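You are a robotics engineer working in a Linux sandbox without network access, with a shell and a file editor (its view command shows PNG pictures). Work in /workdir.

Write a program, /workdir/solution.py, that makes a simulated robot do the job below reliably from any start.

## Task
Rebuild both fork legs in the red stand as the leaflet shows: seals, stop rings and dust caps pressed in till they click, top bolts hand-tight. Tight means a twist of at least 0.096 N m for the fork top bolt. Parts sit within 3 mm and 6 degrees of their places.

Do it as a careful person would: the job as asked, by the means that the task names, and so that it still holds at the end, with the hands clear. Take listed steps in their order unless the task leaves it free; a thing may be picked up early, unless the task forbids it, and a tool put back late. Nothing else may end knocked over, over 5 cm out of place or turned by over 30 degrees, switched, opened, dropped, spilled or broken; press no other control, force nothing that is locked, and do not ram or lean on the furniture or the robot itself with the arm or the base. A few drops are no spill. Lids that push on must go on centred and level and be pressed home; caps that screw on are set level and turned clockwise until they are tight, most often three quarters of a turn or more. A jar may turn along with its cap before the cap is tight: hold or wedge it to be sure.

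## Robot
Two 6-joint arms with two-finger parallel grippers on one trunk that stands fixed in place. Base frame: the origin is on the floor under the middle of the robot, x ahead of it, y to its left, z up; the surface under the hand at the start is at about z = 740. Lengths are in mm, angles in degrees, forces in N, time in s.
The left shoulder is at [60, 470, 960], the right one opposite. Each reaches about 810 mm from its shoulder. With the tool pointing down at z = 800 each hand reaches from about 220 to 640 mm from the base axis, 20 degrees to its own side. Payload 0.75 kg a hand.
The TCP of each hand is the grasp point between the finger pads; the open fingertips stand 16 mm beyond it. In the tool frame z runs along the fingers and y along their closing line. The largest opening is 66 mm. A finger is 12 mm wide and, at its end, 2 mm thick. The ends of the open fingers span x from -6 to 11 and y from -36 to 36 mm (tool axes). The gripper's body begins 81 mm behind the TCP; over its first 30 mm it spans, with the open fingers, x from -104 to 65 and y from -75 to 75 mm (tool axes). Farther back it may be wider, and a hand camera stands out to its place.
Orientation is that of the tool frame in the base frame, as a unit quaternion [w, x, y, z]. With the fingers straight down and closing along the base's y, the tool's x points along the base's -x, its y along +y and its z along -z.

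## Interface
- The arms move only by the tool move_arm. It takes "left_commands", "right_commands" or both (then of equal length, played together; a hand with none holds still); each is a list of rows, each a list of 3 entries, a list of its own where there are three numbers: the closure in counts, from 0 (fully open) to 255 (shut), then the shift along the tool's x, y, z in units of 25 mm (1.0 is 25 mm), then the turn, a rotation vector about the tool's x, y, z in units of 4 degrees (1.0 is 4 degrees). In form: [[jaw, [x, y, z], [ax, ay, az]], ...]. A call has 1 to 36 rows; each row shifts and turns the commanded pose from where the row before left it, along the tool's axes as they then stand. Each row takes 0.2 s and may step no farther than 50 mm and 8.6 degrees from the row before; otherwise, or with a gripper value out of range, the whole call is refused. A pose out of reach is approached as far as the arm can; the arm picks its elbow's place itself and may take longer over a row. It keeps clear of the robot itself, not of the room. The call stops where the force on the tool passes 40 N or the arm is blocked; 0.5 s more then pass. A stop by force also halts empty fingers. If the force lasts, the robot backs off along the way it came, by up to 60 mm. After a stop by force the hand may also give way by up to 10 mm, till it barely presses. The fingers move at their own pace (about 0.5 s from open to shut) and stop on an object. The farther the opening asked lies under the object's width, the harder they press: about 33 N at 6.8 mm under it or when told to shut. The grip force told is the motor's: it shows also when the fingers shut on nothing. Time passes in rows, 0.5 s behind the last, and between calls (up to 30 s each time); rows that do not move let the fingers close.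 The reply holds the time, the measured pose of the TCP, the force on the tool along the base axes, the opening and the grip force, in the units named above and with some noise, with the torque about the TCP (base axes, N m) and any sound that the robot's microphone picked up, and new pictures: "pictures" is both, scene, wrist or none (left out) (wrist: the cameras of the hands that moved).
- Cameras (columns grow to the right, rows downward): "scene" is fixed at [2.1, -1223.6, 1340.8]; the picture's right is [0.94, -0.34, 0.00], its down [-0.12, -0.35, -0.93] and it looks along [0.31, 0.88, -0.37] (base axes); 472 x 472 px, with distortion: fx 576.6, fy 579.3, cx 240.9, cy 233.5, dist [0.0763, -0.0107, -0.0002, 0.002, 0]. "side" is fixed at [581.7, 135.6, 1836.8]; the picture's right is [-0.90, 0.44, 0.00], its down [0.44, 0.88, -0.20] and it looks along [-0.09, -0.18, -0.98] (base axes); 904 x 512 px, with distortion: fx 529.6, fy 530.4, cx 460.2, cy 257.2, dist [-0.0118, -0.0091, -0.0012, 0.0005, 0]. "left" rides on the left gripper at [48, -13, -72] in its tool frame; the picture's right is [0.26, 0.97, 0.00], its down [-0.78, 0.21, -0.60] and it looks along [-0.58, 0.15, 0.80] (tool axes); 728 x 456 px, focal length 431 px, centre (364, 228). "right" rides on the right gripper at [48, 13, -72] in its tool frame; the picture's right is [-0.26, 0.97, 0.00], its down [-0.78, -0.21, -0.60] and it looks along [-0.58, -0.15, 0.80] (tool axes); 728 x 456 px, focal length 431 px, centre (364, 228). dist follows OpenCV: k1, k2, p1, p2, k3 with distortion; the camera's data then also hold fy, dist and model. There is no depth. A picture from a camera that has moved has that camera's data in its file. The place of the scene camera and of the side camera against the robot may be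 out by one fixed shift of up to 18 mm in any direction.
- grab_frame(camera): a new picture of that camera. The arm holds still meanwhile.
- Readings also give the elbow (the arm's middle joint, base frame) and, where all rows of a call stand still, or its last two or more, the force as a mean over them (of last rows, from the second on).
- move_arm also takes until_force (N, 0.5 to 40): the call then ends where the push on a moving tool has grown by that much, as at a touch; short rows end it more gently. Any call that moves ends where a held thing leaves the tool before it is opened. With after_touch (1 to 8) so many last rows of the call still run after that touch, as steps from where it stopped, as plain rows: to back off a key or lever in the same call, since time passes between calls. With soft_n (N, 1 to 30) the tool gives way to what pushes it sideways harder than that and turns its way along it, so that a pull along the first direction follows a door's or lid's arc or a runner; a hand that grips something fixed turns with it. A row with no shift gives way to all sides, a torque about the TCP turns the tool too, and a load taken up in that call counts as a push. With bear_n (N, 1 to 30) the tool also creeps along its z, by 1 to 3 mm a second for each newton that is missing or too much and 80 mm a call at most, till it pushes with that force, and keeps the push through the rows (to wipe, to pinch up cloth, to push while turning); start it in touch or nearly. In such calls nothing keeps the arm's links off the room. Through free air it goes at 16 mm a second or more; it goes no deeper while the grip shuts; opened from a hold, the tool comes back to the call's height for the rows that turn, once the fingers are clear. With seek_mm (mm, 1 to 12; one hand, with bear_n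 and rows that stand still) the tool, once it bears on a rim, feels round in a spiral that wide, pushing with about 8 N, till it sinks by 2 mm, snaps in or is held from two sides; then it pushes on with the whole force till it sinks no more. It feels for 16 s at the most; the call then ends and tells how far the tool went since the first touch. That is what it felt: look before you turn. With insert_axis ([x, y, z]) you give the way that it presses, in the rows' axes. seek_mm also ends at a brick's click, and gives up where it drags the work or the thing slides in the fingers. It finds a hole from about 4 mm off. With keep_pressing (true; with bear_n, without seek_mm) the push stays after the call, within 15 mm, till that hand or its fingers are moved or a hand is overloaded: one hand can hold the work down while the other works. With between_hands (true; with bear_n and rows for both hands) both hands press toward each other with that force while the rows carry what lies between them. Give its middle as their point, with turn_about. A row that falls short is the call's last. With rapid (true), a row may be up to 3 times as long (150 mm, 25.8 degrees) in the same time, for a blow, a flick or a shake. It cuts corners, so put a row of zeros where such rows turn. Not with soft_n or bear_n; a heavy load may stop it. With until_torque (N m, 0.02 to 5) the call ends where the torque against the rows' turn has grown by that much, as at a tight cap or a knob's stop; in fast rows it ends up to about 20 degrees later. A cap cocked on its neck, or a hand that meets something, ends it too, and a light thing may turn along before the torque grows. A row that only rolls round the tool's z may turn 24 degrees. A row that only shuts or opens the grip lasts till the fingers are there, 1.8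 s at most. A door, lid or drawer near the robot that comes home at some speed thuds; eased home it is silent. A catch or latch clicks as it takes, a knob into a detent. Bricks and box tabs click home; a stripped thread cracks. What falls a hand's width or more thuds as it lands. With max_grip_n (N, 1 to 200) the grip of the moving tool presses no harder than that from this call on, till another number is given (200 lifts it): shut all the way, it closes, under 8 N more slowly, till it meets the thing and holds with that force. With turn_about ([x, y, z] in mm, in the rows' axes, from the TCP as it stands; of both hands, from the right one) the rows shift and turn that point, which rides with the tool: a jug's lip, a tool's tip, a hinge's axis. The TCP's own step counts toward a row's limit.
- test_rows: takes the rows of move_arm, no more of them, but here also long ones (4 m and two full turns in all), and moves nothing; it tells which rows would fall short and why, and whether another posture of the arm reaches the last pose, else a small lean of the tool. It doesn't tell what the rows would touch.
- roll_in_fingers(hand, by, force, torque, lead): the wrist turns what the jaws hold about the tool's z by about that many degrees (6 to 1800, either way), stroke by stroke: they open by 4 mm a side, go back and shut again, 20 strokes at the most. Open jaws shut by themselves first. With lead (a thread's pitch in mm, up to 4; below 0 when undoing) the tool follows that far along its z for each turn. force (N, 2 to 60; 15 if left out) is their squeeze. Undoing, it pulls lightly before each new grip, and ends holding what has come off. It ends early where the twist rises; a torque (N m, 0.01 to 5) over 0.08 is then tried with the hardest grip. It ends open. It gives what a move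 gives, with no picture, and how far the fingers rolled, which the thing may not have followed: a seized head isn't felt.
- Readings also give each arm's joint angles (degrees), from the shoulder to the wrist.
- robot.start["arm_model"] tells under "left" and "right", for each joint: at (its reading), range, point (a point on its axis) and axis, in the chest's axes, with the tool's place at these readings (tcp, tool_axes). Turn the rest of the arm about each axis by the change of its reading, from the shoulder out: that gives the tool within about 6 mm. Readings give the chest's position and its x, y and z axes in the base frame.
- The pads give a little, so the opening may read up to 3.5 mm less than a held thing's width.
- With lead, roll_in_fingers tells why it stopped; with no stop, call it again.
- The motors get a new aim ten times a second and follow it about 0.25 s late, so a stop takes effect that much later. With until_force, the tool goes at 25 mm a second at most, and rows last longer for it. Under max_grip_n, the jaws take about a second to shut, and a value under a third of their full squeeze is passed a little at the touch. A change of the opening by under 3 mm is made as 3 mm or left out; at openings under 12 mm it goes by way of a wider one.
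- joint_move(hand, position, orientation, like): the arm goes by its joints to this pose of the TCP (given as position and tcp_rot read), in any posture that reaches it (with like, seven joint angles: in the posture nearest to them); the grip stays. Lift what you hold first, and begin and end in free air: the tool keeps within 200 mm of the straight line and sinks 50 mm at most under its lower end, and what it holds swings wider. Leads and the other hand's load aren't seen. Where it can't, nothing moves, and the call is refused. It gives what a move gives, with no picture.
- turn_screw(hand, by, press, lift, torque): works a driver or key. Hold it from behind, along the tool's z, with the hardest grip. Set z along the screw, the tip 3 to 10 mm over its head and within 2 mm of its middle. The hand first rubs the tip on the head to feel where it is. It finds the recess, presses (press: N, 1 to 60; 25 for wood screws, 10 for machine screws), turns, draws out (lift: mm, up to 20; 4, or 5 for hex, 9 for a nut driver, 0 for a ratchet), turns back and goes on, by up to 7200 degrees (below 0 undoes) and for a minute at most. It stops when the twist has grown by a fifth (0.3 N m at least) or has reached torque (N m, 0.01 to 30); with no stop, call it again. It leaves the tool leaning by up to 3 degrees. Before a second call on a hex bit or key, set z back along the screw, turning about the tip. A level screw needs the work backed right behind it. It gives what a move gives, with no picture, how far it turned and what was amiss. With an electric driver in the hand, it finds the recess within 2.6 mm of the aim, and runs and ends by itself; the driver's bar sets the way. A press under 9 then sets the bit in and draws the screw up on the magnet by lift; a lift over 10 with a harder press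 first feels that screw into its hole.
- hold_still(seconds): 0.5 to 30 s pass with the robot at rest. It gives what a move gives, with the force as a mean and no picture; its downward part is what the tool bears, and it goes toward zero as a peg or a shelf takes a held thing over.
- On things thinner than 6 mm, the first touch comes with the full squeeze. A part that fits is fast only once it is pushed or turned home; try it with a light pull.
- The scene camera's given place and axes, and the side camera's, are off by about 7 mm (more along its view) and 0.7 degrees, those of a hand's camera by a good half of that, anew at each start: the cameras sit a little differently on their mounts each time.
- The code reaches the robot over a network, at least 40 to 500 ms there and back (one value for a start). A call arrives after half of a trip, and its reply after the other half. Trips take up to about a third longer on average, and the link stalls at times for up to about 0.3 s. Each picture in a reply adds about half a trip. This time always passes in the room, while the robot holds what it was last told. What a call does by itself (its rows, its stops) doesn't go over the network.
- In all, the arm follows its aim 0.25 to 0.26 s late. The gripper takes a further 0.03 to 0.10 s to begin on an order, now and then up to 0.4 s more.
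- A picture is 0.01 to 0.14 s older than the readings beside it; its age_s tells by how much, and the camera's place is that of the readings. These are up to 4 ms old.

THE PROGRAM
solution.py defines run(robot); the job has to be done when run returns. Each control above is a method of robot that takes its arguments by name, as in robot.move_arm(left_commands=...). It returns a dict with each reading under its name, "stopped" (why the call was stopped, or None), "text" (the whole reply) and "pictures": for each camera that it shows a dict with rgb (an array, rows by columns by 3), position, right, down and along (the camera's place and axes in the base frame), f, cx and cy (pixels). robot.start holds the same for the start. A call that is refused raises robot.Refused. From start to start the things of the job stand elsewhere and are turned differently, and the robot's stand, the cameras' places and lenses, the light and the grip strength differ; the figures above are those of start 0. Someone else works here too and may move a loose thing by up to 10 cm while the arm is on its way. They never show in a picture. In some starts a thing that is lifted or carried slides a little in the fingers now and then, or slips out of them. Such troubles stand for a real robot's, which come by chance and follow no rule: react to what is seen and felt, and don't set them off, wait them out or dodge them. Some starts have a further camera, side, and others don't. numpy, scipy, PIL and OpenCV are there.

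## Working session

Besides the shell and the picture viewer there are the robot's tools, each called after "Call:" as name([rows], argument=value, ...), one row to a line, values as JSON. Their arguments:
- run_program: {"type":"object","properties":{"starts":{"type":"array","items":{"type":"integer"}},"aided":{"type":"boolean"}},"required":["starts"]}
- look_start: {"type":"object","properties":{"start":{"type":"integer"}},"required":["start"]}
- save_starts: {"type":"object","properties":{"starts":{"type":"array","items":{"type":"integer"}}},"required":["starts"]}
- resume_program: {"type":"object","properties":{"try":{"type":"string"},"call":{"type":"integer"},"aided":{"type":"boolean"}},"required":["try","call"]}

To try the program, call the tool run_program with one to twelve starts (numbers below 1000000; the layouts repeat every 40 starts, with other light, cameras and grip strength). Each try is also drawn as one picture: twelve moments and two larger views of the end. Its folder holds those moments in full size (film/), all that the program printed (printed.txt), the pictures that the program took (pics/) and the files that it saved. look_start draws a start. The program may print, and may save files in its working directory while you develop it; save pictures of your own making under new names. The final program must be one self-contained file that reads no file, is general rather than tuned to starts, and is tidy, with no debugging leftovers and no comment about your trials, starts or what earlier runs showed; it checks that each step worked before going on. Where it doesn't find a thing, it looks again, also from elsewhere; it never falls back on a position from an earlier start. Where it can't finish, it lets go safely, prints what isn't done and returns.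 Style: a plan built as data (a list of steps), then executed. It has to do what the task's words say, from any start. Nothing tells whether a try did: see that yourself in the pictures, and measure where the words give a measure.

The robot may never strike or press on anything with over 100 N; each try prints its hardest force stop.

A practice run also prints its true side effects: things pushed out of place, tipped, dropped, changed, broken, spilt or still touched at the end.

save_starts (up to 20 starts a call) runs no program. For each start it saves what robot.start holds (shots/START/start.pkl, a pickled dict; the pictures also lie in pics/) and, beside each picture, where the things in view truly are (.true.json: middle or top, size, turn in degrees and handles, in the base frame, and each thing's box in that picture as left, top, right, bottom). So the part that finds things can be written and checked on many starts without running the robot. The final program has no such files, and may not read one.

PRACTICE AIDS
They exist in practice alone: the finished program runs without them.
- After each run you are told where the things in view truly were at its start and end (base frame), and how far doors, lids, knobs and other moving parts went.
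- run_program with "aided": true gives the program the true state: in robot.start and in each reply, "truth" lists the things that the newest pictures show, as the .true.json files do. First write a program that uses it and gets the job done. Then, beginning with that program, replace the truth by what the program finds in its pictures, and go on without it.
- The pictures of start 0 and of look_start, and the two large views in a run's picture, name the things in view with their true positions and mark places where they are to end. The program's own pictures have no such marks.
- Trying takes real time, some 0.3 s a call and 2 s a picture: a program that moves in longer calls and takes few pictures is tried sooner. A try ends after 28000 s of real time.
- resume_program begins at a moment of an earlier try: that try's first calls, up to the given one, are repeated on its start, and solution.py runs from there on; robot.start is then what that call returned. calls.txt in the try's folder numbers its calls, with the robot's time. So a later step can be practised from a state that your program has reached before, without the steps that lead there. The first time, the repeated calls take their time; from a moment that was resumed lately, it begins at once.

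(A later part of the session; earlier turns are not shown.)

```bash
cd /workdir; wc -l src/*.py; cat src/75_fitting.py
```

```text
   169 src/10_geometry.py
   101 src/15_shapes.py
    85 src/20_world.py
   443 src/30_arm.py
   245 src/40_vision.py
   157 src/50_calibration.py
   142 src/55_looking.py
   162 src/60_parts.py
   145 src/65_grasps.py
   292 src/70_fetching.py
   455 src/75_fitting.py
   142 src/78_screwing.py
    98 src/80_plan.py
  2636 total
# ---------------------------------------------------------------------------------------------------- fitting parts

@dataclass(frozen=True)
class Seat:
    """Where a part goes: through which mouth, and how high its middle is then.

    It hovers over the mouth till it is centred to within so many mm. Its tip enters to a first depth, helped by pushes
    if need be and at no more than a slant, and is then led on to a last one. The fingers stay over the mouth by a
    margin, and leave the part no sooner than at a safe depth.
    """
    mouth: str
    height: float
    within: float
    entry: float
    depth: float = 0.0
    margin: float = 1.0
    pushes: tuple = ()
    hover: float = 3.0
    slant: float = 7.0
    safe: float = -np.inf


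SEATS = {
    "washer": Seat("leg", 940.3, 0.8, 0, margin=0.3),
    "seal": Seat("leg", 948, 0.6, 5, margin=0, slant=17),
    "ring": Seat("leg", 954, 0.8, 0, margin=0.3),
    "driver": Seat("leg", 983, 0.8, 5, pushes=(6, 11), hover=4.5),
    "tube": Seat("leg", 936, 0.8, 20, 150, 7, (4, 8), safe=45),
    "cap": Seat("tube top", 965, 0.5, 2.5, slant=6.5),
    "damper": Seat("tube top", 856, 1.2, 12, 90, 1.5),
    "spring": Seat("tube top", 966, 0.8, 9, 60, 3, (2,)),
    "spacer": Seat("tube top", 1039, 0.6, 6, 12, 1.5, (2,)),
    "bolt": Seat("tube top", 1072, 0.6, 5.5, pushes=(2, 4)),
}
OUT_IN_THE_OPEN = ("driver", "tube", "cap", "bolt")
# Under which part's top the driver's face is led before it presses, as a depth under the leg's mouth.
DRIVING_DEPTH = {"seal": 9.0, "ring": 7.5}
FIRM_PUSH = (8, 13, 18, 22, 25, 28, 31, 33, 35, 36, 37)
CAP_TOP = 973.5
TAMPED, TAMPING_GAP = ("washer", "seal", "ring"), 22


def mouth_of(hand, kind):
    return SHAPES[SEATS[kind].mouth], frame(LEG[hand])


def tilt_of(part):
    return angle_between(part.pose[:3, 2] * np.sign(part.pose[2, 2]), Z)


def over_mouth(part):
    """How far the highest point of a part stands over its mouth."""
    tilt = np.radians(tilt_of(part))
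    return part.place[2] + part.shape.top * np.cos(tilt) + part.shape.radius * np.sin(tilt) - SHAPES[SEATS[part.kind].mouth].top


def sticks_out(part):
    """Whether a part at its mouth is caught there instead of being on the way to its seat."""
    if part.kind in ("driver", "tube", "bolt"):
        return part.kind == "driver" or part.place[2] > SEATS[part.kind].height + 4 or tilt_of(part) > 9
    return over_mouth(part) > {"washer": 0, "ring": 0, "seal": 2}.get(part.kind, 4)


class Fitter(Porter):
    """Puts the parts into the legs. Each leg is built by the arm on its side while the other one looks on."""

    def __init__(self, robot):
        super().__init__(robot)
        self.cap_height, self.clicks_before, self.anchored = {}, {}, {}

    def tip(self, arm):
        return carry(arm.held.pose, Z * arm.held.shape.bottom)

    def over(self, arm, height, aside=np.zeros(3)):
        """The tool's pose with the held part upright and its tip so high over the mouth, or as low as the fingers allow."""
        seat, part = SEATS[arm.held.kind], arm.pose @ arm.held.pose
        mouth = SHAPES[seat.mouth]
        upright = frame(LEG[arm.hand] + aside + Z * (mouth.top + height - arm.held.shape.bottom),
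                        turn_onto(part[:3, 2], Z) @ part[:3, :3])
        tool = upright @ inverse(arm.held.pose)
        fingers = carry(tool, finger_balls(arm.gap)[:, :3])
        above = fingers[norm((fingers - LEG[arm.hand])[:, :2]) < mouth.radius + 3, 2]
        return shifted(tool, Z * max(0.0, mouth.top + seat.margin - above.min(initial=np.inf)))

    def watch(self, arm, target):
        """Brings the other arm's camera to where it sees a target beside this arm. Gives the arms that can look."""
        watcher, (centres, radii) = arm.other, arm.balls(arm.q, loaded=False)

        def blocked(_, cameras):
            line = target + np.linspace(0.3, 1, 8)[:, None, None] * (cameras[:, :3, 3] - target)
            room = self.room.distance(line, [(arm.hand, "leg"), (arm.hand, "tube")]).min(0)
            hand = (cdist(line.reshape(-1, 3), centres[0]) - radii).min(1).reshape(line.shape[:2]).min(0)
            return 0.4 * np.maximum(25 - room, 0) + 0.4 * np.maximum(25 - hand, 0)

        return [arm, watcher] if self.face(watcher, target, (145, 185, 240), 22, blocked, 18) else [arm]

    def gauge(self, arms, afresh=False):
        """Measures the held part against the mouth. Tells whether it was seen well.

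        The mouth is found afresh only while the part is high over it and hides little. An onlooker that misses it is left out.
        """
        arm, mouth = arms[0], mouth_of(arms[0].hand, arms[0].held.kind)
        for looker in arms:
            looker.base = self.anchored.get(looker.hand, looker.base)
        views = self.look(*arms)
        if afresh:
            held = [(arm.held.shape, arm.pose @ arm.held.pose)]
            seen = [anchor(view, *mouth, held) or anchor(view, *mouth, held, 5.0) for view in views]
            if not any(seen):
                return False
            if not seen[-1]:
                del arms[1:], views[1:]
            self.anchored = {looker.hand: looker.base for looker in arms}
        if not self.find_in_hand(arm, views, [mouth]):
            return False
        tool = views[0].tool
        pose = fit_together(views, mouth, arm.held.shape, tool @ arm.held.pose, spread_of(arm) / 2, tool @ PINCH, squeeze_of(arm))
        arm.held.pose = inverse(views[0].tool) @ pose
        return True

    def bring_over(self, arm):
        """Carries the held part over its mouth. Gives the arms that can look at it there."""
        kind, shape = arm.held.kind, arm.held.shape
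        seat = SEATS[kind]
        top = SHAPES[seat.mouth].top
        poses = turned_about(frame(LEG[arm.hand] + Z * (top + 5 - shape.bottom)), np.arange(0, 360, 4)) @ inverse(arm.held.pose)
        sinking = min(5 + max(seat.entry, seat.depth), carry(poses[0], LOWEST_CORNER[180])[2] - top - seat.margin - 5)
        stages = [poses, shifted(poses, Z * 22), shifted(poses, -Z * max(sinking, 0))]
        cost = pose_costs(arm, stages, release_gap(kind), fingers=-1)
        if kind == "bolt":
            cost = cost + np.minimum(np.roll(cost, 9), 12)
        if np.isinf(cost.min()):
            self.put_aside(arm)
            raise Trouble("the %s sits in the hand so that it cannot be put in" % kind)
        joints = [arm.joints_for(poses[cost.argmin()]) for poses in stages]
        self.park(arm.other)
        if not arm.travel_to_any([joints[1]]):
            raise Trouble("the %s hand cannot get over the leg" % arm.hand)
        self.anchored = {}
        arm.claims = joints + [arm.joints_for(drawn_back(stages[2][cost.argmin()], 45))]
        arms = self.watch(arm, LEG[arm.hand] + Z * (top + 5))
        arm.claims = []
        return arms

    def centre(self, arms, aside):
        """Measures and corrects till a dip of the shoulder alone would bring the held part into the middle of the mouth."""
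        arm = arms[0]
        seat, lean = SEATS[arm.held.kind], np.clip(80 / arm.held.shape.length, 0.7, 2.0)
        for attempt in range(6):
            arm.settle(self.over(arm, 0, aside), self.tip(arm), 0.65 * seat.within, lean, 6, hover=(seat.hover, seat.hover + 6))
            if self.gauge(arms):
                goal = self.over(arm, 0, aside)
                miss = arm.miss(goal, self.tip(arm), after_dip=True)
                if (norm(miss[:2]) < seat.within * (1 + attempt / 4) and norm(miss[3:]) < 2 * lean
                        and seat.hover - 2 < self.short_of(arm, goal) < seat.hover + 8):
                    return True
        return False

    def short_of(self, arm, goal):
        return arm.above(goal, self.tip(arm))

    def enter(self, arms, leeway):
        """Dips the centred part into the mouth, or down onto it. Tells whether it has got there."""
        arm, seat = arms[0], SEATS[arms[0].held.kind]
        goal = self.over(arm, -seat.entry)
        arm.dip(self.tip(arm), self.short_of(arm, self.over(arm, -min(seat.entry + 0.5, 7) if seat.entry else 0.3)))
        if seat.entry > 7:
            arm.glide(goal, 2.5, touching=True)
        for _ in range(0 if seat.entry > 7 else 1 if seat.entry else 2):
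            if self.short_of(arm, goal) > 0.8:
                arm.dip(self.tip(arm), min((2 if seat.entry else 1) * self.short_of(arm, goal), 4))
        for force in seat.pushes:
            if self.short_of(arm, goal) > 2:
                arm.push(self.tip(arm), [force])
        seen = self.gauge(arms)
        tip = carry(arm.pose, self.tip(arm)) - LEG[arm.hand] - Z * SHAPES[seat.mouth].top
        upright = angle_between((arm.pose @ arm.held.pose)[:3, 2], Z) < seat.slant
        if arm.held.kind == "cap":
            return norm(tip[:2]) < 1.1 + leeway and tip[2] < 0.6 and upright
        if not seat.entry:
            return norm(tip[:2]) < 2 * seat.within + leeway + 0.5 * (not seen) and upright
        return norm(tip[:2]) < 3 and -tip[2] > 0.55 * seat.entry and upright

    def lower(self, arm):
        """Leads the part that has entered farther down, as long as it follows. Tells whether it is safe to leave it."""
        seat = SEATS[arm.held.kind]
        for stage in np.linspace(0, seat.depth, 1 + int(np.ceil(seat.depth / 40)))[1:]:
            goal = self.over(arm, -stage)
            if arm.glide(goal, 2.0 if seat.depth < 30 else 5.0, touching=True) or self.short_of(arm, goal) > 10:
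                break
        return self.slip_on(arm) if arm.held.kind == "cap" else self.depth_of(arm) > seat.safe

    @staticmethod
    def slip_on(arm):
        """Eases the grip, so that the dust cap on the tube's chamfer springs round and slides down. Feels whether it has."""
        width = HANDLING["cap"].width
        arm.set_gap(max(arm.gap + 3.1, width + 0.5), 4)
        arm.set_gap(width - 9, 3)
        if arm.gap < width - 6:
            return True
        arm.jaw = jaw_for(0)
        return False

    def depth_of(self, arm):
        return SHAPES[SEATS[arm.held.kind].mouth].top - carry(arm.pose, self.tip(arm))[2]

    def lead_in(self, arm):
        """Leads the held part into its mouth as far as the fingers can follow, or else puts it aside. Tells which."""
        kind, arms = arm.held.kind, self.bring_over(arm)
        seat = SEATS[kind]
        for attempt in range(3 if kind == "driver" else 5):
            if not (self.gauge(arms, afresh=True) or self.gauge(arms, afresh=True)):
                arm.shunned.append(arm.q)
                break
            if kind == "cap" and tilt_of(Part(kind, arm.pose @ arm.held.pose)) > 12:
                break
            arm.glide(self.over(arm, seat.hover + 4), 5)
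            self.gauge(arms)
            aside = (attempt > 2) * 0.7 * about(2, 180 * attempt) @ unit(arm.pose[:3, 2] * [1, 1, 0])
            if self.centre(arms, aside) and self.enter(arms, 0.2 * attempt) and self.lower(arm):
                return True
            self.lift_out(arm, 22)
        self.put_aside(arm)
        return False

    def lift_out(self, arm, height):
        """Raises the held part till its tip is so high over the mouth."""
        depth = self.depth_of(arm)
        arm.rise(max(depth + height, 2), 5, guided=depth > 12)

    def put_in(self, hand, kind):
        arm = self.arms[hand]
        self.clicks_before.setdefault((hand, kind), arm.clicks)
        if (hand, kind) in self.fitted:
            return
        self.fetch(arm, kind, LEG[hand] + Z * (SHAPES[SEATS[kind].mouth].top + 5 - SHAPES[kind].bottom))
        if not self.lead_in(arm):
            raise Trouble("the %s does not go into its mouth" % kind)
        if kind == "bolt":
            self.start_thread(arm)
        arm.lost = self.let_go(arm)
        self.trace(arm)
        if (hand, kind) not in self.fitted:
            raise Trouble("the %s has not gone into its place" % kind)

    # -- checking

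    def trace(self, arm):
        """Finds out what has become of a part that has left the hand. If it left at its mouth and lies nowhere, it is inside."""
        part = arm.lost
        self.room.parts = [other for other in self.room.parts if other.kind != part.kind or norm(other.place - part.place) > 15]
        at_mouth = norm((part.place - LEG[arm.hand])[:2]) < 30 and part.place[2] > RIM - 30
        if not (at_mouth and self.inspect(arm, part)):
            missing = self.missing(part.kind)
            self.search(part.kind, part.place)
            if at_mouth and part.kind not in OUT_IN_THE_OPEN and self.missing(part.kind) == missing:
                self.fitted.add((arm.hand, part.kind))
        arm.lost = None

    def doubt(self, hand, kind, why):
        """Takes a part for lost at its seat, so that it is looked for again."""
        self.fitted.discard((hand, kind))
        self.arms[hand].lost = Part(kind, frame(LEG[hand] + Z * max(SEATS[kind].height, SHAPES[SEATS[kind].mouth].top)))
        raise Trouble(why)

    def inspect(self, arm, part, tamped=False):
        """Looks for a part at its mouth. Tells whether it has been found, be it in its place or caught on the way."""
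        hand, kind, leg = arm.hand, part.kind, LEG[arm.hand]
        mouth = mouth_of(hand, "cap" if kind == "tube" else kind)
        if kind == "tube":
            self.room.columns[hand, "tube"] = (leg, 13, TUBE_TOP)
        self.room.parts.append(part)
        views = self.views_of(arm, leg + Z * mouth[0].top, 35 if kind in OUT_IN_THE_OPEN else 60)
        self.room.parts.remove(part)
        seen = [anchor(view, *mouth) for view in views]
        if kind == "tube":
            if any(seen):
                self.fitted.add((hand, kind))
                return True
            del self.room.columns[hand, "tube"]
        if kind == "cap":
            return self.find_cap(arm, views) or self.find_perched_cap(arm, views)
        found, sureness = self.find_on_mouth(views, part, mouth)
        if sureness > SURE and sticks_out(found):
            if kind in TAMPED and not tamped and self.tamp(arm, found):
                return self.inspect(arm, found, tamped=True)
            if kind != "seal" or norm(found.place - leg - Z * (RIM - 6)) > 10:
                self.room.parts.append(found)
                return True
        if kind in ("damper", "spring"):
            placed = carry(part.pose, Z * part.shape.bottom)[2] < TUBE_TOP - 8
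        elif sureness > SURE:
            placed = norm((found.place - leg)[:2]) < 4
        else:
            pose = frame(leg + Z * SEATS[kind].height)
            found, sureness = refit(views[:1], kind, pose, [mouth], 1.0, 2.0)
            placed = kind not in ("driver", "tube") and sureness > 0.3 and norm(found.place - pose[:3, 3]) < 5
        if placed:
            self.fitted.add((hand, kind))
            if kind == "bolt":
                self.room.columns[hand, "tube"] = (leg, 13, TUBE_TOP + 19)
        return placed

    def views_of(self, arm, target, dip):
        """Fresh views of a target: from the arm's own best vantage, and from the other arm if that looks on."""
        self.face(arm, target, (135, 175, 230), dip, room=18)
        return self.look(*[arm, arm.other][:1 + (np.abs(arm.other.q - PARKED).max() > 8)])

    @staticmethod
    def find_on_mouth(views, part, mouth):
        """The best fit of a part on a mouth, near where it left the hand, and its sureness."""
        tilts = [(0, 0)] + [(tilt, way) for tilt in (15, 30) for way in range(0, 360, 45) if part.shape.length < 70]
        upright = turn_onto(part.pose[:3, 2], Z) @ part.pose[:3, :3] if part.shape.length < 70 else part.pose[:3, :3]
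        guesses = [frame(part.place - Z * sunk, about(2, way) @ about(1, tilt) @ about(2, -way) @ upright)
                   for sunk in (0, 4, 8) for tilt, way in tilts]
        alike = np.array([likeness(views, part.kind, guess, [mouth]) for guess in guesses])
        fits = [refit(views, part.kind, guesses[k], [mouth], 2.5, 8.0, (20, 8, 4, 2)) for k in np.argsort(-alike)[:3]]
        return max(fits, key=lambda fit: fit[1])

    def find_cap(self, arm, views):
        """Looks how far the dust cap has slid down the tube. Tells whether it is on the tube at all."""
        leg = LEG[arm.hand]
        view = self.views_of(arm, leg + Z * (CAP_TOP + 12), 25)[0]
        bodies = [LEGS[HANDS.index(arm.hand)], (SHAPES["tube"], frame(leg + Z * SEATS["tube"].height))]
        anchor(view, *bodies[0], [(SHAPES["cap"], frame(leg + Z * SEATS["cap"].height)), bodies[1]])
        guesses = [frame(leg + Z * height) for height in np.arange(SEATS["cap"].height, TUBE_TOP + 10, 4)]
        alike = [likeness(views + [view], "cap", guess, bodies) for guess in guesses]
        cap, sureness = refit(views + [view], "cap", guesses[np.argmax(alike)], bodies, 1.0, 3.0)
        if sureness < SURE + 0.04 or cap.place[2] > TUBE_TOP - 8:
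            return False
        self.fitted.add((arm.hand, "cap"))
        self.cap_height[arm.hand] = cap.place[2]
        self.room.columns[arm.hand, "cap"] = (leg, 20, cap.place[2] + cap.shape.top)
        return True

    def find_perched_cap(self, arm, views):
        """Tells whether the dust cap is caught askew on the tube's top."""
        perched = Part("cap", frame(LEG[arm.hand] + Z * (TUBE_TOP + 6)))
        sureness = self.find_on_mouth(views, perched, mouth_of(arm.hand, "cap"))[1]
        if sureness > 0.42:
            self.room.parts.append(perched)
        return sureness > 0.42

    def make_handy(self, arm, part, wish):
        """Lifts a dust cap that is caught on the tube off it first, to take it up level from the tray."""
        if part.kind == "cap" and part.place[2] > TUBE_TOP:
            grasps = np.array([grasp(tilt, roll, -11, 9) for tilt in range(42, 75, 8) for roll in (0, 180)])
            pick = plan_pick(arm, part, Wish(grasps, np.zeros(len(grasps))))
            self.park(arm.other)
            arm.jaw = 0
            if np.isinf(pick.cost) or not arm.travel_to_any([arm.joints_for(drawn_back(part.pose @ pick.grasp, HOVER + 10))]):
                raise Trouble("the %s hand cannot reach the dust cap on the tube" % arm.hand)
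            arm.glide(part.pose @ pick.grasp, 6)
            self.grip(arm, part)
            arm.rise(40, 4)
            self.put_aside(arm)
            part = self.room.parts[-1]
        return super().make_handy(arm, part, wish)

    # -- pressing

    def clicked(self, hand, kind):
        return self.arms[hand].clicks > self.clicks_before[hand, kind]

    def tamp(self, arm, part):
        """Levels a part that is caught on the leg's mouth under the lower edges of both fingers. Tells whether they reach it."""
        way = grasp(70, 180, 0, 22)
        poses = turned_about(frame(LEG[arm.hand] + Z * RIM), np.arange(0, 360, 5)) @ way
        cost = pose_costs(arm, [shifted(poses, Z * 3), shifted(poses, Z * 45)], TAMPING_GAP, fingers=-2)
        goal, point = poses[cost.argmin()], inverse(way)[:3, 3]
        high = over_mouth(part) + 3
        self.park(arm.other)
        arm.jaw = jaw_for(TAMPING_GAP)
        self.room.parts.append(part)
        there = np.isfinite(cost.min()) and arm.travel_to_any([arm.joints_for(shifted(goal, Z * (high + 22)))])
        self.room.parts.remove(part)
        if not there:
            return False
        anchor(self.look(arm)[0], *mouth_of(arm.hand, part.kind), [(part.shape, part.pose)])
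        arm.glide(shifted(goal, Z * (high + 4)), 5)
        arm.settle(goal, point, 0.6, 2.0, 6, hover=(high, high + 8))
        self.bear_down(arm, shifted(goal, -Z), point, 4.0, 5.0)
        arm.glide(shifted(goal, Z * (high + 22)), 5, touching=True)
        return True

    @staticmethod
    def bear_down(arm, goal, point, step, lag):
        """Dips a point of the tool toward a goal step by step, till it is there or stays behind by more than a lag."""
        wanted = arm.above(goal, point)
        while arm.above(goal, point) > 0.5 and arm.above(goal, point) - wanted < lag:
            wanted = min(wanted, arm.above(goal, point)) - step
            if arm.dip(point, arm.above(goal, point) - wanted):
                return

    def drive_home(self, hand, kind):
        """Presses the part in the leg's mouth home with the driver."""
        arm = self.arms[hand]
        if not self.clicked(hand, kind):
            self.fetch(arm, "driver", LEG[hand] + Z * (RIM + 35))
            if self.lead_in(arm):
                for _ in range(3):
                    arm.glide(self.over(arm, -DRIVING_DEPTH[kind]), 1.5, touching=True)
                    stopped = not self.clicked(hand, kind) and arm.push(self.tip(arm), FIRM_PUSH)
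                    if not stopped or self.short_of(arm, self.over(arm, 0)) > -2:
                        break
                self.lift_out(arm, 28)
        elif not arm.held and self.driver_home is not None:
            self.fetch(arm, "driver", self.driver_home[:3, 3])
        if arm.held:
            self.put_aside(arm)
        if not self.clicked(hand, kind):
            self.doubt(hand, kind, "the %s does not click" % kind)

    def press_cap(self, hand, kind):
        """Presses the dust cap home with the fingertips on both sides of the tube."""
        if self.clicked(hand, kind):
            return
        arm, ways = self.arms[hand], list(itertools.product(range(42, 70, 4), (0, 180)))
        raised = max(0.0, self.cap_height[hand] - SEATS[kind].height)
        grasps = np.array([grasp(tilt, roll, 0, 0) for tilt, roll in ways])
        goals = turned_about(frame(LEG[hand] + Z * CAP_TOP), np.arange(0, 360, 6))[None] @ grasps[:, None]
        highs = shifted(goals, Z * (raised + 8))
        before = shifted(self.before(highs), Z * 8)
        cost = pose_costs(arm, [shifted(goals, Z * 8), highs, before], 46, [(hand, "cap")],
                          given=np.array([[((tilt - 55) / 10) ** 2 + 3 * (roll == 0)] for tilt, roll in ways]))
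        best = np.unravel_index(cost.argmin(), cost.shape)
        goal, corner = goals[best], LOWEST_CORNER[ways[best[0]][1]]
        self.park(arm.other)
        arm.jaw = jaw_for(46)
        if np.isinf(cost.min()) or not arm.travel_to_any([arm.joints_for(before[best])]):
            raise Trouble("the %s hand cannot reach the dust cap" % hand)
        for _ in range(2):
            anchor(self.look(arm)[0], SHAPES["capped leg" if raised < 3 else "leg"], frame(LEG[hand]))
            arm.glide(highs[best])
        arm.set_gap(29.5, 2, max_grip_n=200)
        for height in np.arange(raised - 4, 7, -10):
            if arm.glide(shifted(goal, Z * height), 3, touching=True) or arm.above(goal, corner) > height + 8:
                break
        else:
            arm.settle(goal, corner, 0.7, 1.5, 6, hover=(3, 10))
            arm.dip(corner, arm.above(goal, corner) + 2)
            if not self.clicked(hand, kind):
                arm.push(corner, FIRM_PUSH[:7])
        arm.glide(shifted(arm.pose, Z * 10), 4, touching=True)
        arm.set_gap(46, 2)
        arm.glide(self.before(arm.pose), 10, touching=True)
        if not self.clicked(hand, kind):
            self.doubt(hand, kind, "the dust cap does not click")
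        if self.find_cap(arm, []) and self.cap_height[hand] > SEATS[kind].height + 4:
            self.clicks_before[hand, kind] = arm.clicks
            raise Trouble("the dust cap is not home")

    @staticmethod
    def before(poses):
        return shifted(poses, -50 * unit(poses[..., :3, 2] * [1, 1, 0]))
```

```bash
cd /workdir; cat src/30_arm.py
```

```text
# ---------------------------------------------------------------------------------------------------- moving an arm

USUAL_PLAY = np.array([0.16, 0.9, 0.25, 0.12, 0.17, 0.1])
USUAL_SAG = np.array([0, -0.4, -0.2, 0, -0.15, 0])
STIFFNESS = np.array([0.75, 4.6, 4.0, 0.55, 0.9, 0.2])
TRAVEL_ROOM = 16.0
# Elbow angles under which friction may read as a push, and under which it does when shoulder and elbow turn against each other.
STRETCHED, STRETCHED_OUT = 76.0, 50.0
UNSTRETCH = np.array([0, 0, 30.0, 0, 10, 0])
SWEEP = np.array([1, 1, 0.8, 0.4, 0.5, 0.3])
NO_LOAD = np.zeros((0, 4))


class Trouble(Exception):
    """A step went wrong; it is tried again from a fresh look."""


class Stopped(Trouble):
    """A move through free air was stopped."""


class NoWay(Trouble):
    """A posture cannot be reached through free air."""


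def jaw_for(gap):
    return int(np.clip(round(255 * (1 - gap / FULL_GAP)), 0, 255))


def read_pose(reply, hand):
    w, x, y, z = reply[hand + "_tcp_rot"]
    return frame(np.array(reply[hand + "_position"]) - SHOULDER[hand], Rotation.from_quat([x, y, z, w]).as_matrix())


class Arm:
    """One arm. Joint angles q are as read; the true pose in the kit's frame follows from offsets and base.

    held is the part in its fingers, with the pose in the tool's frame, and lost is a part as it was when it left them
    unasked. claims are postures that the arm is about to take, and shunned ones have led to a trouble.
    """

    def __init__(self, robot, hand, room):
        self.robot, self.hand, self.room = robot, hand, room
        self.other = None
        self.base = SHOULDER[hand].copy()
        self.offsets, self.mount, self.light = np.zeros(6), NOMINAL_MOUNT[hand], np.full(3, 0.53)
        self.sag, self.slack, self.heading = USUAL_SAG.copy(), USUAL_PLAY.copy(), np.zeros(6)
        self.jaw, self.clicks = 0, 0
        self.held, self.lost, self.claims, self.shunned = None, None, [], []
        self.random = np.random.default_rng(1)
        self.take_in(robot.start)
        self.command, self.aim = read_pose(robot.start, hand), self.q

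    def take_in(self, reply):
        """Joins the coarse joint readings with the finer reading of the tool's place."""
        self.clicks += any(sound in reply.get("text", "") for sound in ("snap", "click"))
        self.gap, self.grip_force = reply[self.hand + "_finger_gap"], reply[self.hand + "_grasp_force"]
        self.force = np.array(reply[self.hand + "_contact_force"], float)
        q = np.array(reply[self.hand + "_joint angles"])[[0, 1, 3, 4, 5, 6]] * READING_SIGN[self.hand]
        told, model = read_pose(reply, self.hand), forward(q)[0]
        weight = np.array([0.6, 0.6, 0.6, 1, 1, 1])
        miss = np.r_[told[:3, 3] - model[:3, 3], turn_vector(told[:3, :3] @ model[:3, :3].T)]
        self.q = q + np.linalg.lstsq(np.vstack([jacobian(q) * weight[:, None], np.eye(6)]),
                                     np.r_[miss * weight, np.zeros(6)], rcond=None)[0]

    def pose_at(self, q):
        return shifted(forward(q + self.offsets)[0], self.base)

    @property
    def pose(self):
        return self.pose_at(self.q)

    def joints_for(self, pose):
        return backward(shifted(pose, -self.base)) - self.offsets

    # -- keeping clear

    @property
    def load(self):
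        if self.held is None:
            return NO_LOAD
        shape = self.held.shape
        points = np.vstack([circle(shape.radius, z, 8) for z in np.linspace(shape.bottom, shape.top, 2 + int(shape.length / 14))])
        return np.c_[carry(self.held.pose, points), np.zeros(len(points))]

    def balls(self, q, gap=None, loaded=True):
        """Centres and radii of balls that cover fingers, load, hand and arm, for rows of joint angles."""
        pose, elbow, wrist = forward(np.atleast_2d(q) + self.offsets)
        hand = np.vstack([finger_balls(self.gap if gap is None else gap), self.load if loaded else NO_LOAD, BODY_BALLS])
        share = np.linspace(0, 1, 7)[None, :, None]
        links = np.concatenate([elbow[:, None] + share * (wrist - elbow)[:, None], share[:, 2:] * elbow[:, None]], 1)
        return (np.concatenate([carry(pose, hand[:, :3]), links], 1) + self.base,
                np.r_[hand[:, 3], np.full(7, 38.0), np.full(5, 50.0)])

    def apart(self, q, their_q):
        """For rows of joint angles, the room between this arm and the other one in any of its given postures."""
        def thinned(arm, rows):
            centres, radii = arm.balls(rows)
            used = (radii > 5) | (np.arange(len(radii)) % 5 == 0)
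            return centres[:, used], radii[used]

        (centres, radii), (theirs, their_radii) = thinned(self, q), thinned(self.other, their_q)
        between = cdist(centres.reshape(-1, 3), theirs.reshape(-1, 3)) - np.tile(their_radii, len(theirs))
        return (between.min(1).reshape(centres.shape[:2]) - radii).min(1)

    def clearance(self, q):
        """For rows of joint angles, the room that the arm has. The hand keeps off the upper arm and the waist's axis."""
        q = np.atleast_2d(q)
        (centres, radii), (_, elbow, wrist) = self.balls(q), forward(q)
        hand, upper = centres[:, :-12] - self.base, unit(elbow)[:, None]
        beside = norm(hand - upper * np.clip((hand * upper).sum(-1, keepdims=True), 0, 300)) - radii[:-12]
        ahead = (wrist * about(2, q[:, 0])[:, :, 0]).sum(1)
        return np.minimum.reduce([(self.room.distance(centres) - radii).min(1), beside.min(1) - 55, ahead - 100,
                                  self.apart(q, np.array([self.other.q] + self.other.claims)) - 10])

    def dislike(self, q):
        """A cost for postures near those that have led to a trouble."""
        return sum(6.0 * (np.abs(q - bad).max(-1) < 20) for bad in self.shunned)

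    def advance(self, a, b, need):
        """How far the straight way from a to b is free."""
        path = np.linspace(a, b, int(np.abs(b - a) @ SWEEP / 1.6) + 3)
        for first in range(1, len(path), 16):
            piece = path[first:first + 16]
            free = self.clearance(piece) >= need(piece)
            if not free.all():
                return path[max(first + free.argmin() - 3, 0)]
        return b

    def route(self, goal):
        """Joint waypoints to the goal: straight, by way of a lift, or by two random trees that grow toward each other."""
        start, ends = self.q, np.array([self.q, goal])
        at_ends = self.clearance(ends)
        if at_ends[1] < -4:
            raise NoWay("the goal of the %s arm is not free" % self.hand)

        def need(q):
            return np.minimum(TRAVEL_ROOM, (at_ends - 2 + 0.5 * np.abs(q[:, None] - ends) @ SWEEP).min(1))

        def grow(tree, q, origin=None):
            if origin is None:
                origin = int(np.argmin([np.abs(node - q) @ SWEEP for node, _ in tree]))
            reached = self.advance(tree[origin][0], q, need)
            if reached is q or np.abs(reached - tree[origin][0]) @ SWEEP > 3:
                tree.append((reached, origin))
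            return reached is q

        def joined_at(i, j):
            return self.shortened(self.branch(trees[0], i)[::-1] + self.branch(trees[1], j), need)

        trees = [[(end, None)] for end in (start, goal)]
        if self.advance(start, goal, need) is goal:
            return [goal]
        for tree in trees:
            for up, back in ((40, 0), (100, 20), (180, 50), (260, 90), (330, 130)):
                pose = self.pose_at(tree[0][0])
                q = self.joints_for(shifted(pose, Z * up - back * unit((pose[:3, 3] - self.base) * [1, 1, 0])))
                if joint_room(q) < 0 or not grow(tree, q, len(tree) - 1):
                    break
        for i, j in sorted(itertools.product(range(len(trees[0])), range(len(trees[1]))), key=sum)[1:]:
            if self.advance(trees[0][i][0], trees[1][j][0], need) is trees[1][j][0]:
                return joined_at(i, j)
        for attempt in range(500):
            tree, other = trees[attempt % 2], trees[1 - attempt % 2]
            near = start + (goal - start) * self.random.uniform(0, 1, 6) if attempt % 4 < 2 else tree[0][0]
            count = len(tree)
            grow(tree, np.clip(near + self.random.normal(0, 25, 6) - [0, 10, 0, 0, 0, 0], JOINT_LOW + UNSTRETCH, JOINT_HIGH))
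            if len(tree) > count and grow(other, tree[-1][0]):
                return joined_at(len(trees[0]) - 1, len(trees[1]) - 1)
        raise NoWay("no free way for the %s arm" % self.hand)

    @staticmethod
    def branch(tree, index):
        nodes = []
        while index is not None:
            node, index = tree[index]
            nodes.append(node)
        return nodes

    def shortened(self, nodes, need):
        path, i = [], 0
        while i < len(nodes) - 1:
            i = next(j for j in range(len(nodes) - 1, i, -1)
                     if j == i + 1 or self.advance(nodes[i], nodes[j], need) is nodes[j])
            path.append(nodes[i])
        return path

    # -- commands

    def send(self, **arguments):
        try:
            reply = self.robot.move_arm(**arguments)
        except self.robot.Refused as refusal:
            raise Trouble("a move was refused: %s" % refusal)
        self.take_in(reply)
        self.other.take_in(reply)
        return reply

    def play(self, aims, **options):
        """Sends joint aims as rows and keeps track of the commanded pose. Gives the reason of a stop, if any.

        The robot takes shifts to a tenth of a mm and turns to a hundredth of a degree, so the rows are rounded likewise.
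        """
        rows, poses, pose = [], [], self.command
        for goal in forward(np.array(aims))[0]:
            way = inverse(pose) @ goal
            for left in range(int(max(norm(way[:3, 3]) / 49, norm(turn_vector(way[:3, :3])) / 8.5)) + 1, 0, -1):
                way = inverse(pose) @ goal
                step, spin = np.round(way[:3, 3] / left, 1), np.round(turn_vector(way[:3, :3]) / left, 2)
                rows.append([int(self.jaw), (step / 25).tolist(), (spin / 4).tolist()])
                pose = pose @ frame(step, turn(spin))
                poses.append(pose)
        self.aim = aims[-1]
        for first in range(0, len(rows), 36):
            reply = self.send(**{self.hand + "_commands": rows[first:first + 36]}, **options)
            self.command = poses[first:first + 36][-1]
            if reply["stopped"]:
                self.command, self.aim = read_pose(reply, self.hand), self.q
                return reply["stopped"]
            if self.hand + " hand out of reach" in reply["text"] and norm(self.command[:3, 3] - forward(self.q)[0][:3, 3]) > 25:
                self.shunned.append(aims[-1])
                self.aim = self.q
                return "kept from its way"
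        return None

    def lose(self):
        self.lost, self.held = Part(self.held.kind, self.pose @ self.held.pose), None
        raise Trouble("the %s is no longer in the %s hand" % (self.lost.kind, self.hand))

    def feels_held(self):
        """Whether opening and grip force fit the part that the hand is thought to hold."""
        shape = self.held.shape
        widest = np.hypot(2 * shape.radius, shape.length * (shape.length < 30))
        return 1.2 * shape.radius < self.gap < widest + 3 and (self.jaw == 255 or self.grip_force > 0.45)

    def follow(self, path, touching=False, **options):
        """Leads the joints along a path. The aim of each that moves runs ahead by the slack that friction leaves, and by the sag.

        In free air both are learnt from what falls short, and a stop is a trouble. In touch a stop is told instead.
        """
        start = self.q
        moves = np.diff(np.vstack([start, path]), axis=0)
        ways = np.sign(moves) * (np.abs(moves) * len(path) > 0.02)
        lead = np.where(ways.any(0), self.sag, self.aim - start)
        aims = list(path + lead + ways * self.slack)
        aims[-1] += 0.4 * self.slack * [0, ways[-1, 1] == 0, 0, 0, 0, 0]
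        stopped = self.play([(self.aim + aims[0]) / 2] + aims + [aims[-1]] * 2 + [path[-1] + lead], **options)
        if stopped and "left the tool" in stopped and self.held:
            self.play([self.aim] * 3)
            if not self.feels_held():
                self.lose()
        way = ways[-1]
        short = (path[-1] - self.q) * np.abs(way)
        short += 0.04 * way * ((self.q - start) * way < 0.015)
        if not touching:
            if stopped:
                raise Stopped("the %s arm was %s" % (self.hand, stopped))
            reverse = (way * self.heading < 0) & (np.abs(path[-1] - start) < 2)
            self.slack = np.clip(self.slack + 0.2 * short * way * reverse, 0.6 * USUAL_PLAY, 1.7 * USUAL_PLAY)
            self.sag = self.sag + np.clip(np.where(reverse, 0.3, 0.5) * short, -0.7, 0.7)
        self.heading = np.where(way == 0, self.heading, way)
        return stopped

    def paced(self, waypoints, haste):
        """A path through waypoints that starts and ends gently and slows down where the elbow is stretched."""
        path = [self.q]
        for waypoint in waypoints:
            start, shares = path[-1], np.linspace(0, 1, 30)
            q = start + np.outer(shares, waypoint - start)
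            poses = forward(q)[0]
            rows = np.maximum(norm(np.diff(poses[:, :3, 3], axis=0)) / 42,
                              norm(turn_vector(np.swapaxes(poses[:-1, :3, :3], 1, 2) @ poses[1:, :3, :3])) / 8.0)
            clock = np.r_[0, np.cumsum(rows / (haste * np.clip((q[1:, 2] - 38) / 42, 0.2, 1)) + 1e-6)]
            ticks = np.linspace(0, clock[-1], int(clock[-1]) + 3)[1:]
            path += list(start + np.outer(np.interp(ticks, clock, shares), waypoint - start))
        return np.array([path[0] + 0.3 * (path[1] - path[0])] + path[1:-1]
                        + [path[-1] + share * (path[-2] - path[-1]) for share in (0.4, 0.1, 0)])

    def unstretch(self, goal):
        """Begins a way that bends a stretched arm with the shoulder alone and then the elbow alone, if there is room."""
        for lift in (12, 7) * int(self.q[2] < min(STRETCHED_OUT, goal[2] - 12)):
            raised = self.q - [0, lift, 0, 0, 0, 0]
            bent = raised + [0, 0, lift + 2, 0, 0, 0]
            ways = np.vstack([np.linspace(self.q, raised, 8), np.linspace(raised, bent, 8)])
            room = self.clearance(ways)
            if room.min() > min(room[0] - 1, TRAVEL_ROOM):
                self.follow(self.paced([raised - [0, 0, 0.3, 0, 0, 0]], 1.0))
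                self.follow(self.paced([bent + [0, 0.3, 0, 0, 0, 0]], 1.0))
                return

    def travel(self, goal):
        """Goes to joint angles through free air. A stretched arm may read its own friction as a push, and goes on slower.

        Sag beyond the usual is put down in part to an error in the reckoning of the commanded pose.
        """
        drift = 0.6 * (self.sag - USUAL_SAG)
        self.command = forward(self.aim - drift)[0] @ inverse(forward(self.aim)[0]) @ self.command
        self.aim, self.sag = self.aim - drift, self.sag - drift
        for haste in (1.0, 0.5, 0.4, 0.3, 0.3, 0.3, 0.3, 0.3):
            try:
                self.unstretch(goal)
                self.follow(self.paced(self.route(goal), haste))
                return
            except Stopped as stop:
                if self.q[2] > STRETCHED or "force" not in str(stop):
                    raise
        raise Trouble("the %s arm does not get on" % self.hand)

    def travel_to_any(self, goals):
        """Goes to the first of some postures to which there is a way. Tells whether there was one."""
        for goal in goals:
            try:
                self.travel(goal)
                return True
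            except NoWay:
                self.shunned.append(goal)
        return False

    def glide(self, goal, pace=8.0, **options):
        """Goes straight to a pose, at so many mm a row."""
        start = self.pose
        count = int(max(norm(goal[:3, 3] - start[:3, 3]) / pace,
                        norm(turn_vector(start[:3, :3].T @ goal[:3, :3])) / 5)) + 1
        shares = np.r_[np.arange(1, count), count - 0.3, count] / count
        path = self.joints_for(np.array([blend(start, goal, share) for share in shares]))
        if np.abs(np.diff(np.vstack([self.q, path]), axis=0)).max() > 25 or path[:, 2].min() < 14:
            raise NoWay("the %s arm cannot go straight to its goal" % self.hand)
        return self.follow(path, **options)

    def rise(self, height, pace=8.0, guided=False):
        """Lifts the tool straight up or else by the shoulder alone, as a stretched arm does unless its load is in a guide."""
        goal, tcp, stopped = shifted(self.pose, Z * height), np.zeros(3), "too stretched"
        if self.q[2] > STRETCHED_OUT or guided:
            with contextlib.suppress(NoWay):
                stopped = self.glide(goal, pace, touching=True)
                if stopped and self.q[2] > STRETCHED:
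                    raise Stopped("the %s arm was %s" % (self.hand, stopped))
        if stopped:
            raised = self.dipped(self.q, tcp, self.above(goal, tcp)) - [0, 0, 0.3, 0, 0, 0]
            stopped = self.follow(np.linspace(self.q, raised, int(height / pace) + 3)[1:], touching=True)
        if self.held and not guided and self.q[1] > 55 and -self.above(goal, tcp) > max(0.65 * height, 25):
            self.fold_in()
        elif stopped:
            raise Stopped("the %s arm was %s" % (self.hand, stopped))

    def fold_in(self):
        """Lifts a load that is too far out for the shoulder by the elbow, and shortens its lever by the wrist."""
        self.follow(np.linspace(self.q, self.q - [0, 0, np.clip(self.q[2] - 31, 2, 7), 0, 0, 0], 8)[1:], touching=True)
        turns = self.random.uniform(-60, 60, (600, 6)) * [0, 0, 0, 1, 1, 1]
        turns = turns[joint_room(self.q * [1, 0, 1, 1, 1, 1] + turns) > 0]
        poses, outward = forward(self.q + turns)[0], about(2, self.q[0])[:, 0]
        lever = (poses + poses @ self.held.pose)[:, :3, 3] @ outward
        for goal in self.q + turns[np.argsort(lever + norm(turns))]:
            if self.advance(self.q, goal, lambda q: 12) is goal:
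                self.follow(self.paced([goal], 2.0))
                return

    def above(self, goal, point):
        return carry(self.pose, point)[2] - carry(goal, point)[2]

    def miss(self, goal, point, after_dip=False):
        """The shift of a point of the tool and the turn that lead to a goal pose, now or after a dip to its height."""
        pose = self.pose_at(self.dipped(self.q, point, self.above(goal, point) * after_dip))
        return np.r_[carry(goal, point) - carry(pose, point), turn_vector(goal[:3, :3] @ pose[:3, :3].T)]

    def settle(self, goal, point, within, lean, tries, height=1.0, hover=None):
        """Nudges as few joints as will do till a point of the tool is where the goal pose has it, or something is in the way.

        With hover, a range of heights, the point stays that far over the goal, where a dip will lead it there.
        """
        sag, weight = self.sag, 1 / np.array([within, within, height, lean, lean, lean])
        for left in range(tries, -1, -1):
            miss, above = self.miss(goal, point, bool(hover)), self.above(goal, point)
            astray = above - np.mean(hover) if hover and not hover[0] < above < hover[1] else 0.0
            if norm(miss[:2]) < within and abs(miss[2]) < height and norm(miss[3:]) < lean and not astray:
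                return True
            if np.abs(self.sag - sag).max() > 1.1:
                self.sag = sag
                self.play([self.q + sag])
                return False
            moves = jacobian(self.q + self.offsets)
            moves[:3] += np.cross(np.radians(moves[3:].T), self.pose[:3, :3] @ point).T
            effort, rise = 0.04 * norm(moves.T * weight), moves[2]
            if hover:
                moves = moves - np.outer(moves[:, 1], rise / rise[1])
            best = (np.inf, None)
            for used in itertools.product((0, 1), repeat=6):
                m = moves * weight[:, None] * used
                change = np.linalg.solve(m.T @ m + np.eye(6), m.T @ (miss * weight))
                cost = ((m @ change - miss * weight) ** 2).sum() + change @ change + effort ** 2 @ used
                best = min(best, (cost, change), key=lambda choice: choice[0])
            q, above = self.q + best[1], above + rise @ best[1]
            if hover and not hover[0] < above < hover[1]:
                q = self.dipped(q, point, above - np.mean(hover))
            if left:
                self.follow(q[None])
        return False

    def clear_off(self, distance=45.0):
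        """Leaves what the empty fingers are at, by the freest of a few straight ways."""
        pose = self.pose
        back = -unit(pose[:3, 2] * [1, 1, 0])
        ways = unit([back + 0.15 * Z, 0.4 * Z - pose[:3, 2], Z])
        paths = [self.joints_for(shifted(np.tile(pose, (7, 1, 1)), np.outer(np.linspace(0, distance, 7), way))) for way in ways]
        room = [np.minimum(self.clearance(path), 12).sum() + 10 * min(joint_room(path).min(), 0)
                - 10 * max(np.abs(np.diff(path, axis=0)).max() - 15, 0) for path in paths]
        self.follow(np.clip(paths[np.argmax(room)][1:], JOINT_LOW - 4, JOINT_HIGH + 4), touching=True)

    def dipped(self, q, point, depth):
        """Joint angles with the shoulder alone turned so far that a point of the tool sinks by a depth."""
        reach = norm((carry(self.pose_at(q), point) - self.base)[:2])
        return q + [0, np.degrees(depth / reach), 0, 0, 0, 0]

    def dip(self, point, depth):
        """Lowers a point of the tool by the shoulder alone: friction holds the other joints exactly as they are."""
        return self.follow(np.linspace(self.q, self.dipped(self.q, point, depth), int(abs(depth) / 2) + 3)[1:], touching=True)

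    def give(self, point, force):
        """How far the joints give way to a force that the tool exerts at a point."""
        lever = self.pose[:3, :3] @ point
        moves = jacobian(self.q + self.offsets)
        return (np.degrees(moves[:3].T @ force) + moves[3:].T @ np.cross(lever, force)) / 1000 / STIFFNESS

    def push(self, point, forces):
        """Pushes straight down at a point of the tool with one force after the other, till something clicks.

        Gives the reason of a stop, if any.
        """
        aim, clicks, trim, last = self.aim, self.clicks, np.zeros(3), 0.0
        for force in forces:
            pressing = aim + self.give(point, -Z * force - trim)
            stopped = self.play(list(np.linspace(self.aim, pressing, int(min(force - last, 6) / 1.5) + 2)[1:]) + [pressing])
            if stopped:
                return stopped
            if self.clicks > clicks:
                break
            trim, last = trim + 0.6 * np.clip(Z * force - self.force, -7, 7), force
        return self.play(list(np.linspace(self.aim, aim, int(last / 8) + 3)[1:]) + [aim])

    def set_gap(self, gap, rows=1, **options):
        self.jaw = jaw_for(gap)
        if self.play([self.aim] * rows, **options):
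            self.play([self.aim] * rows, **options)
```

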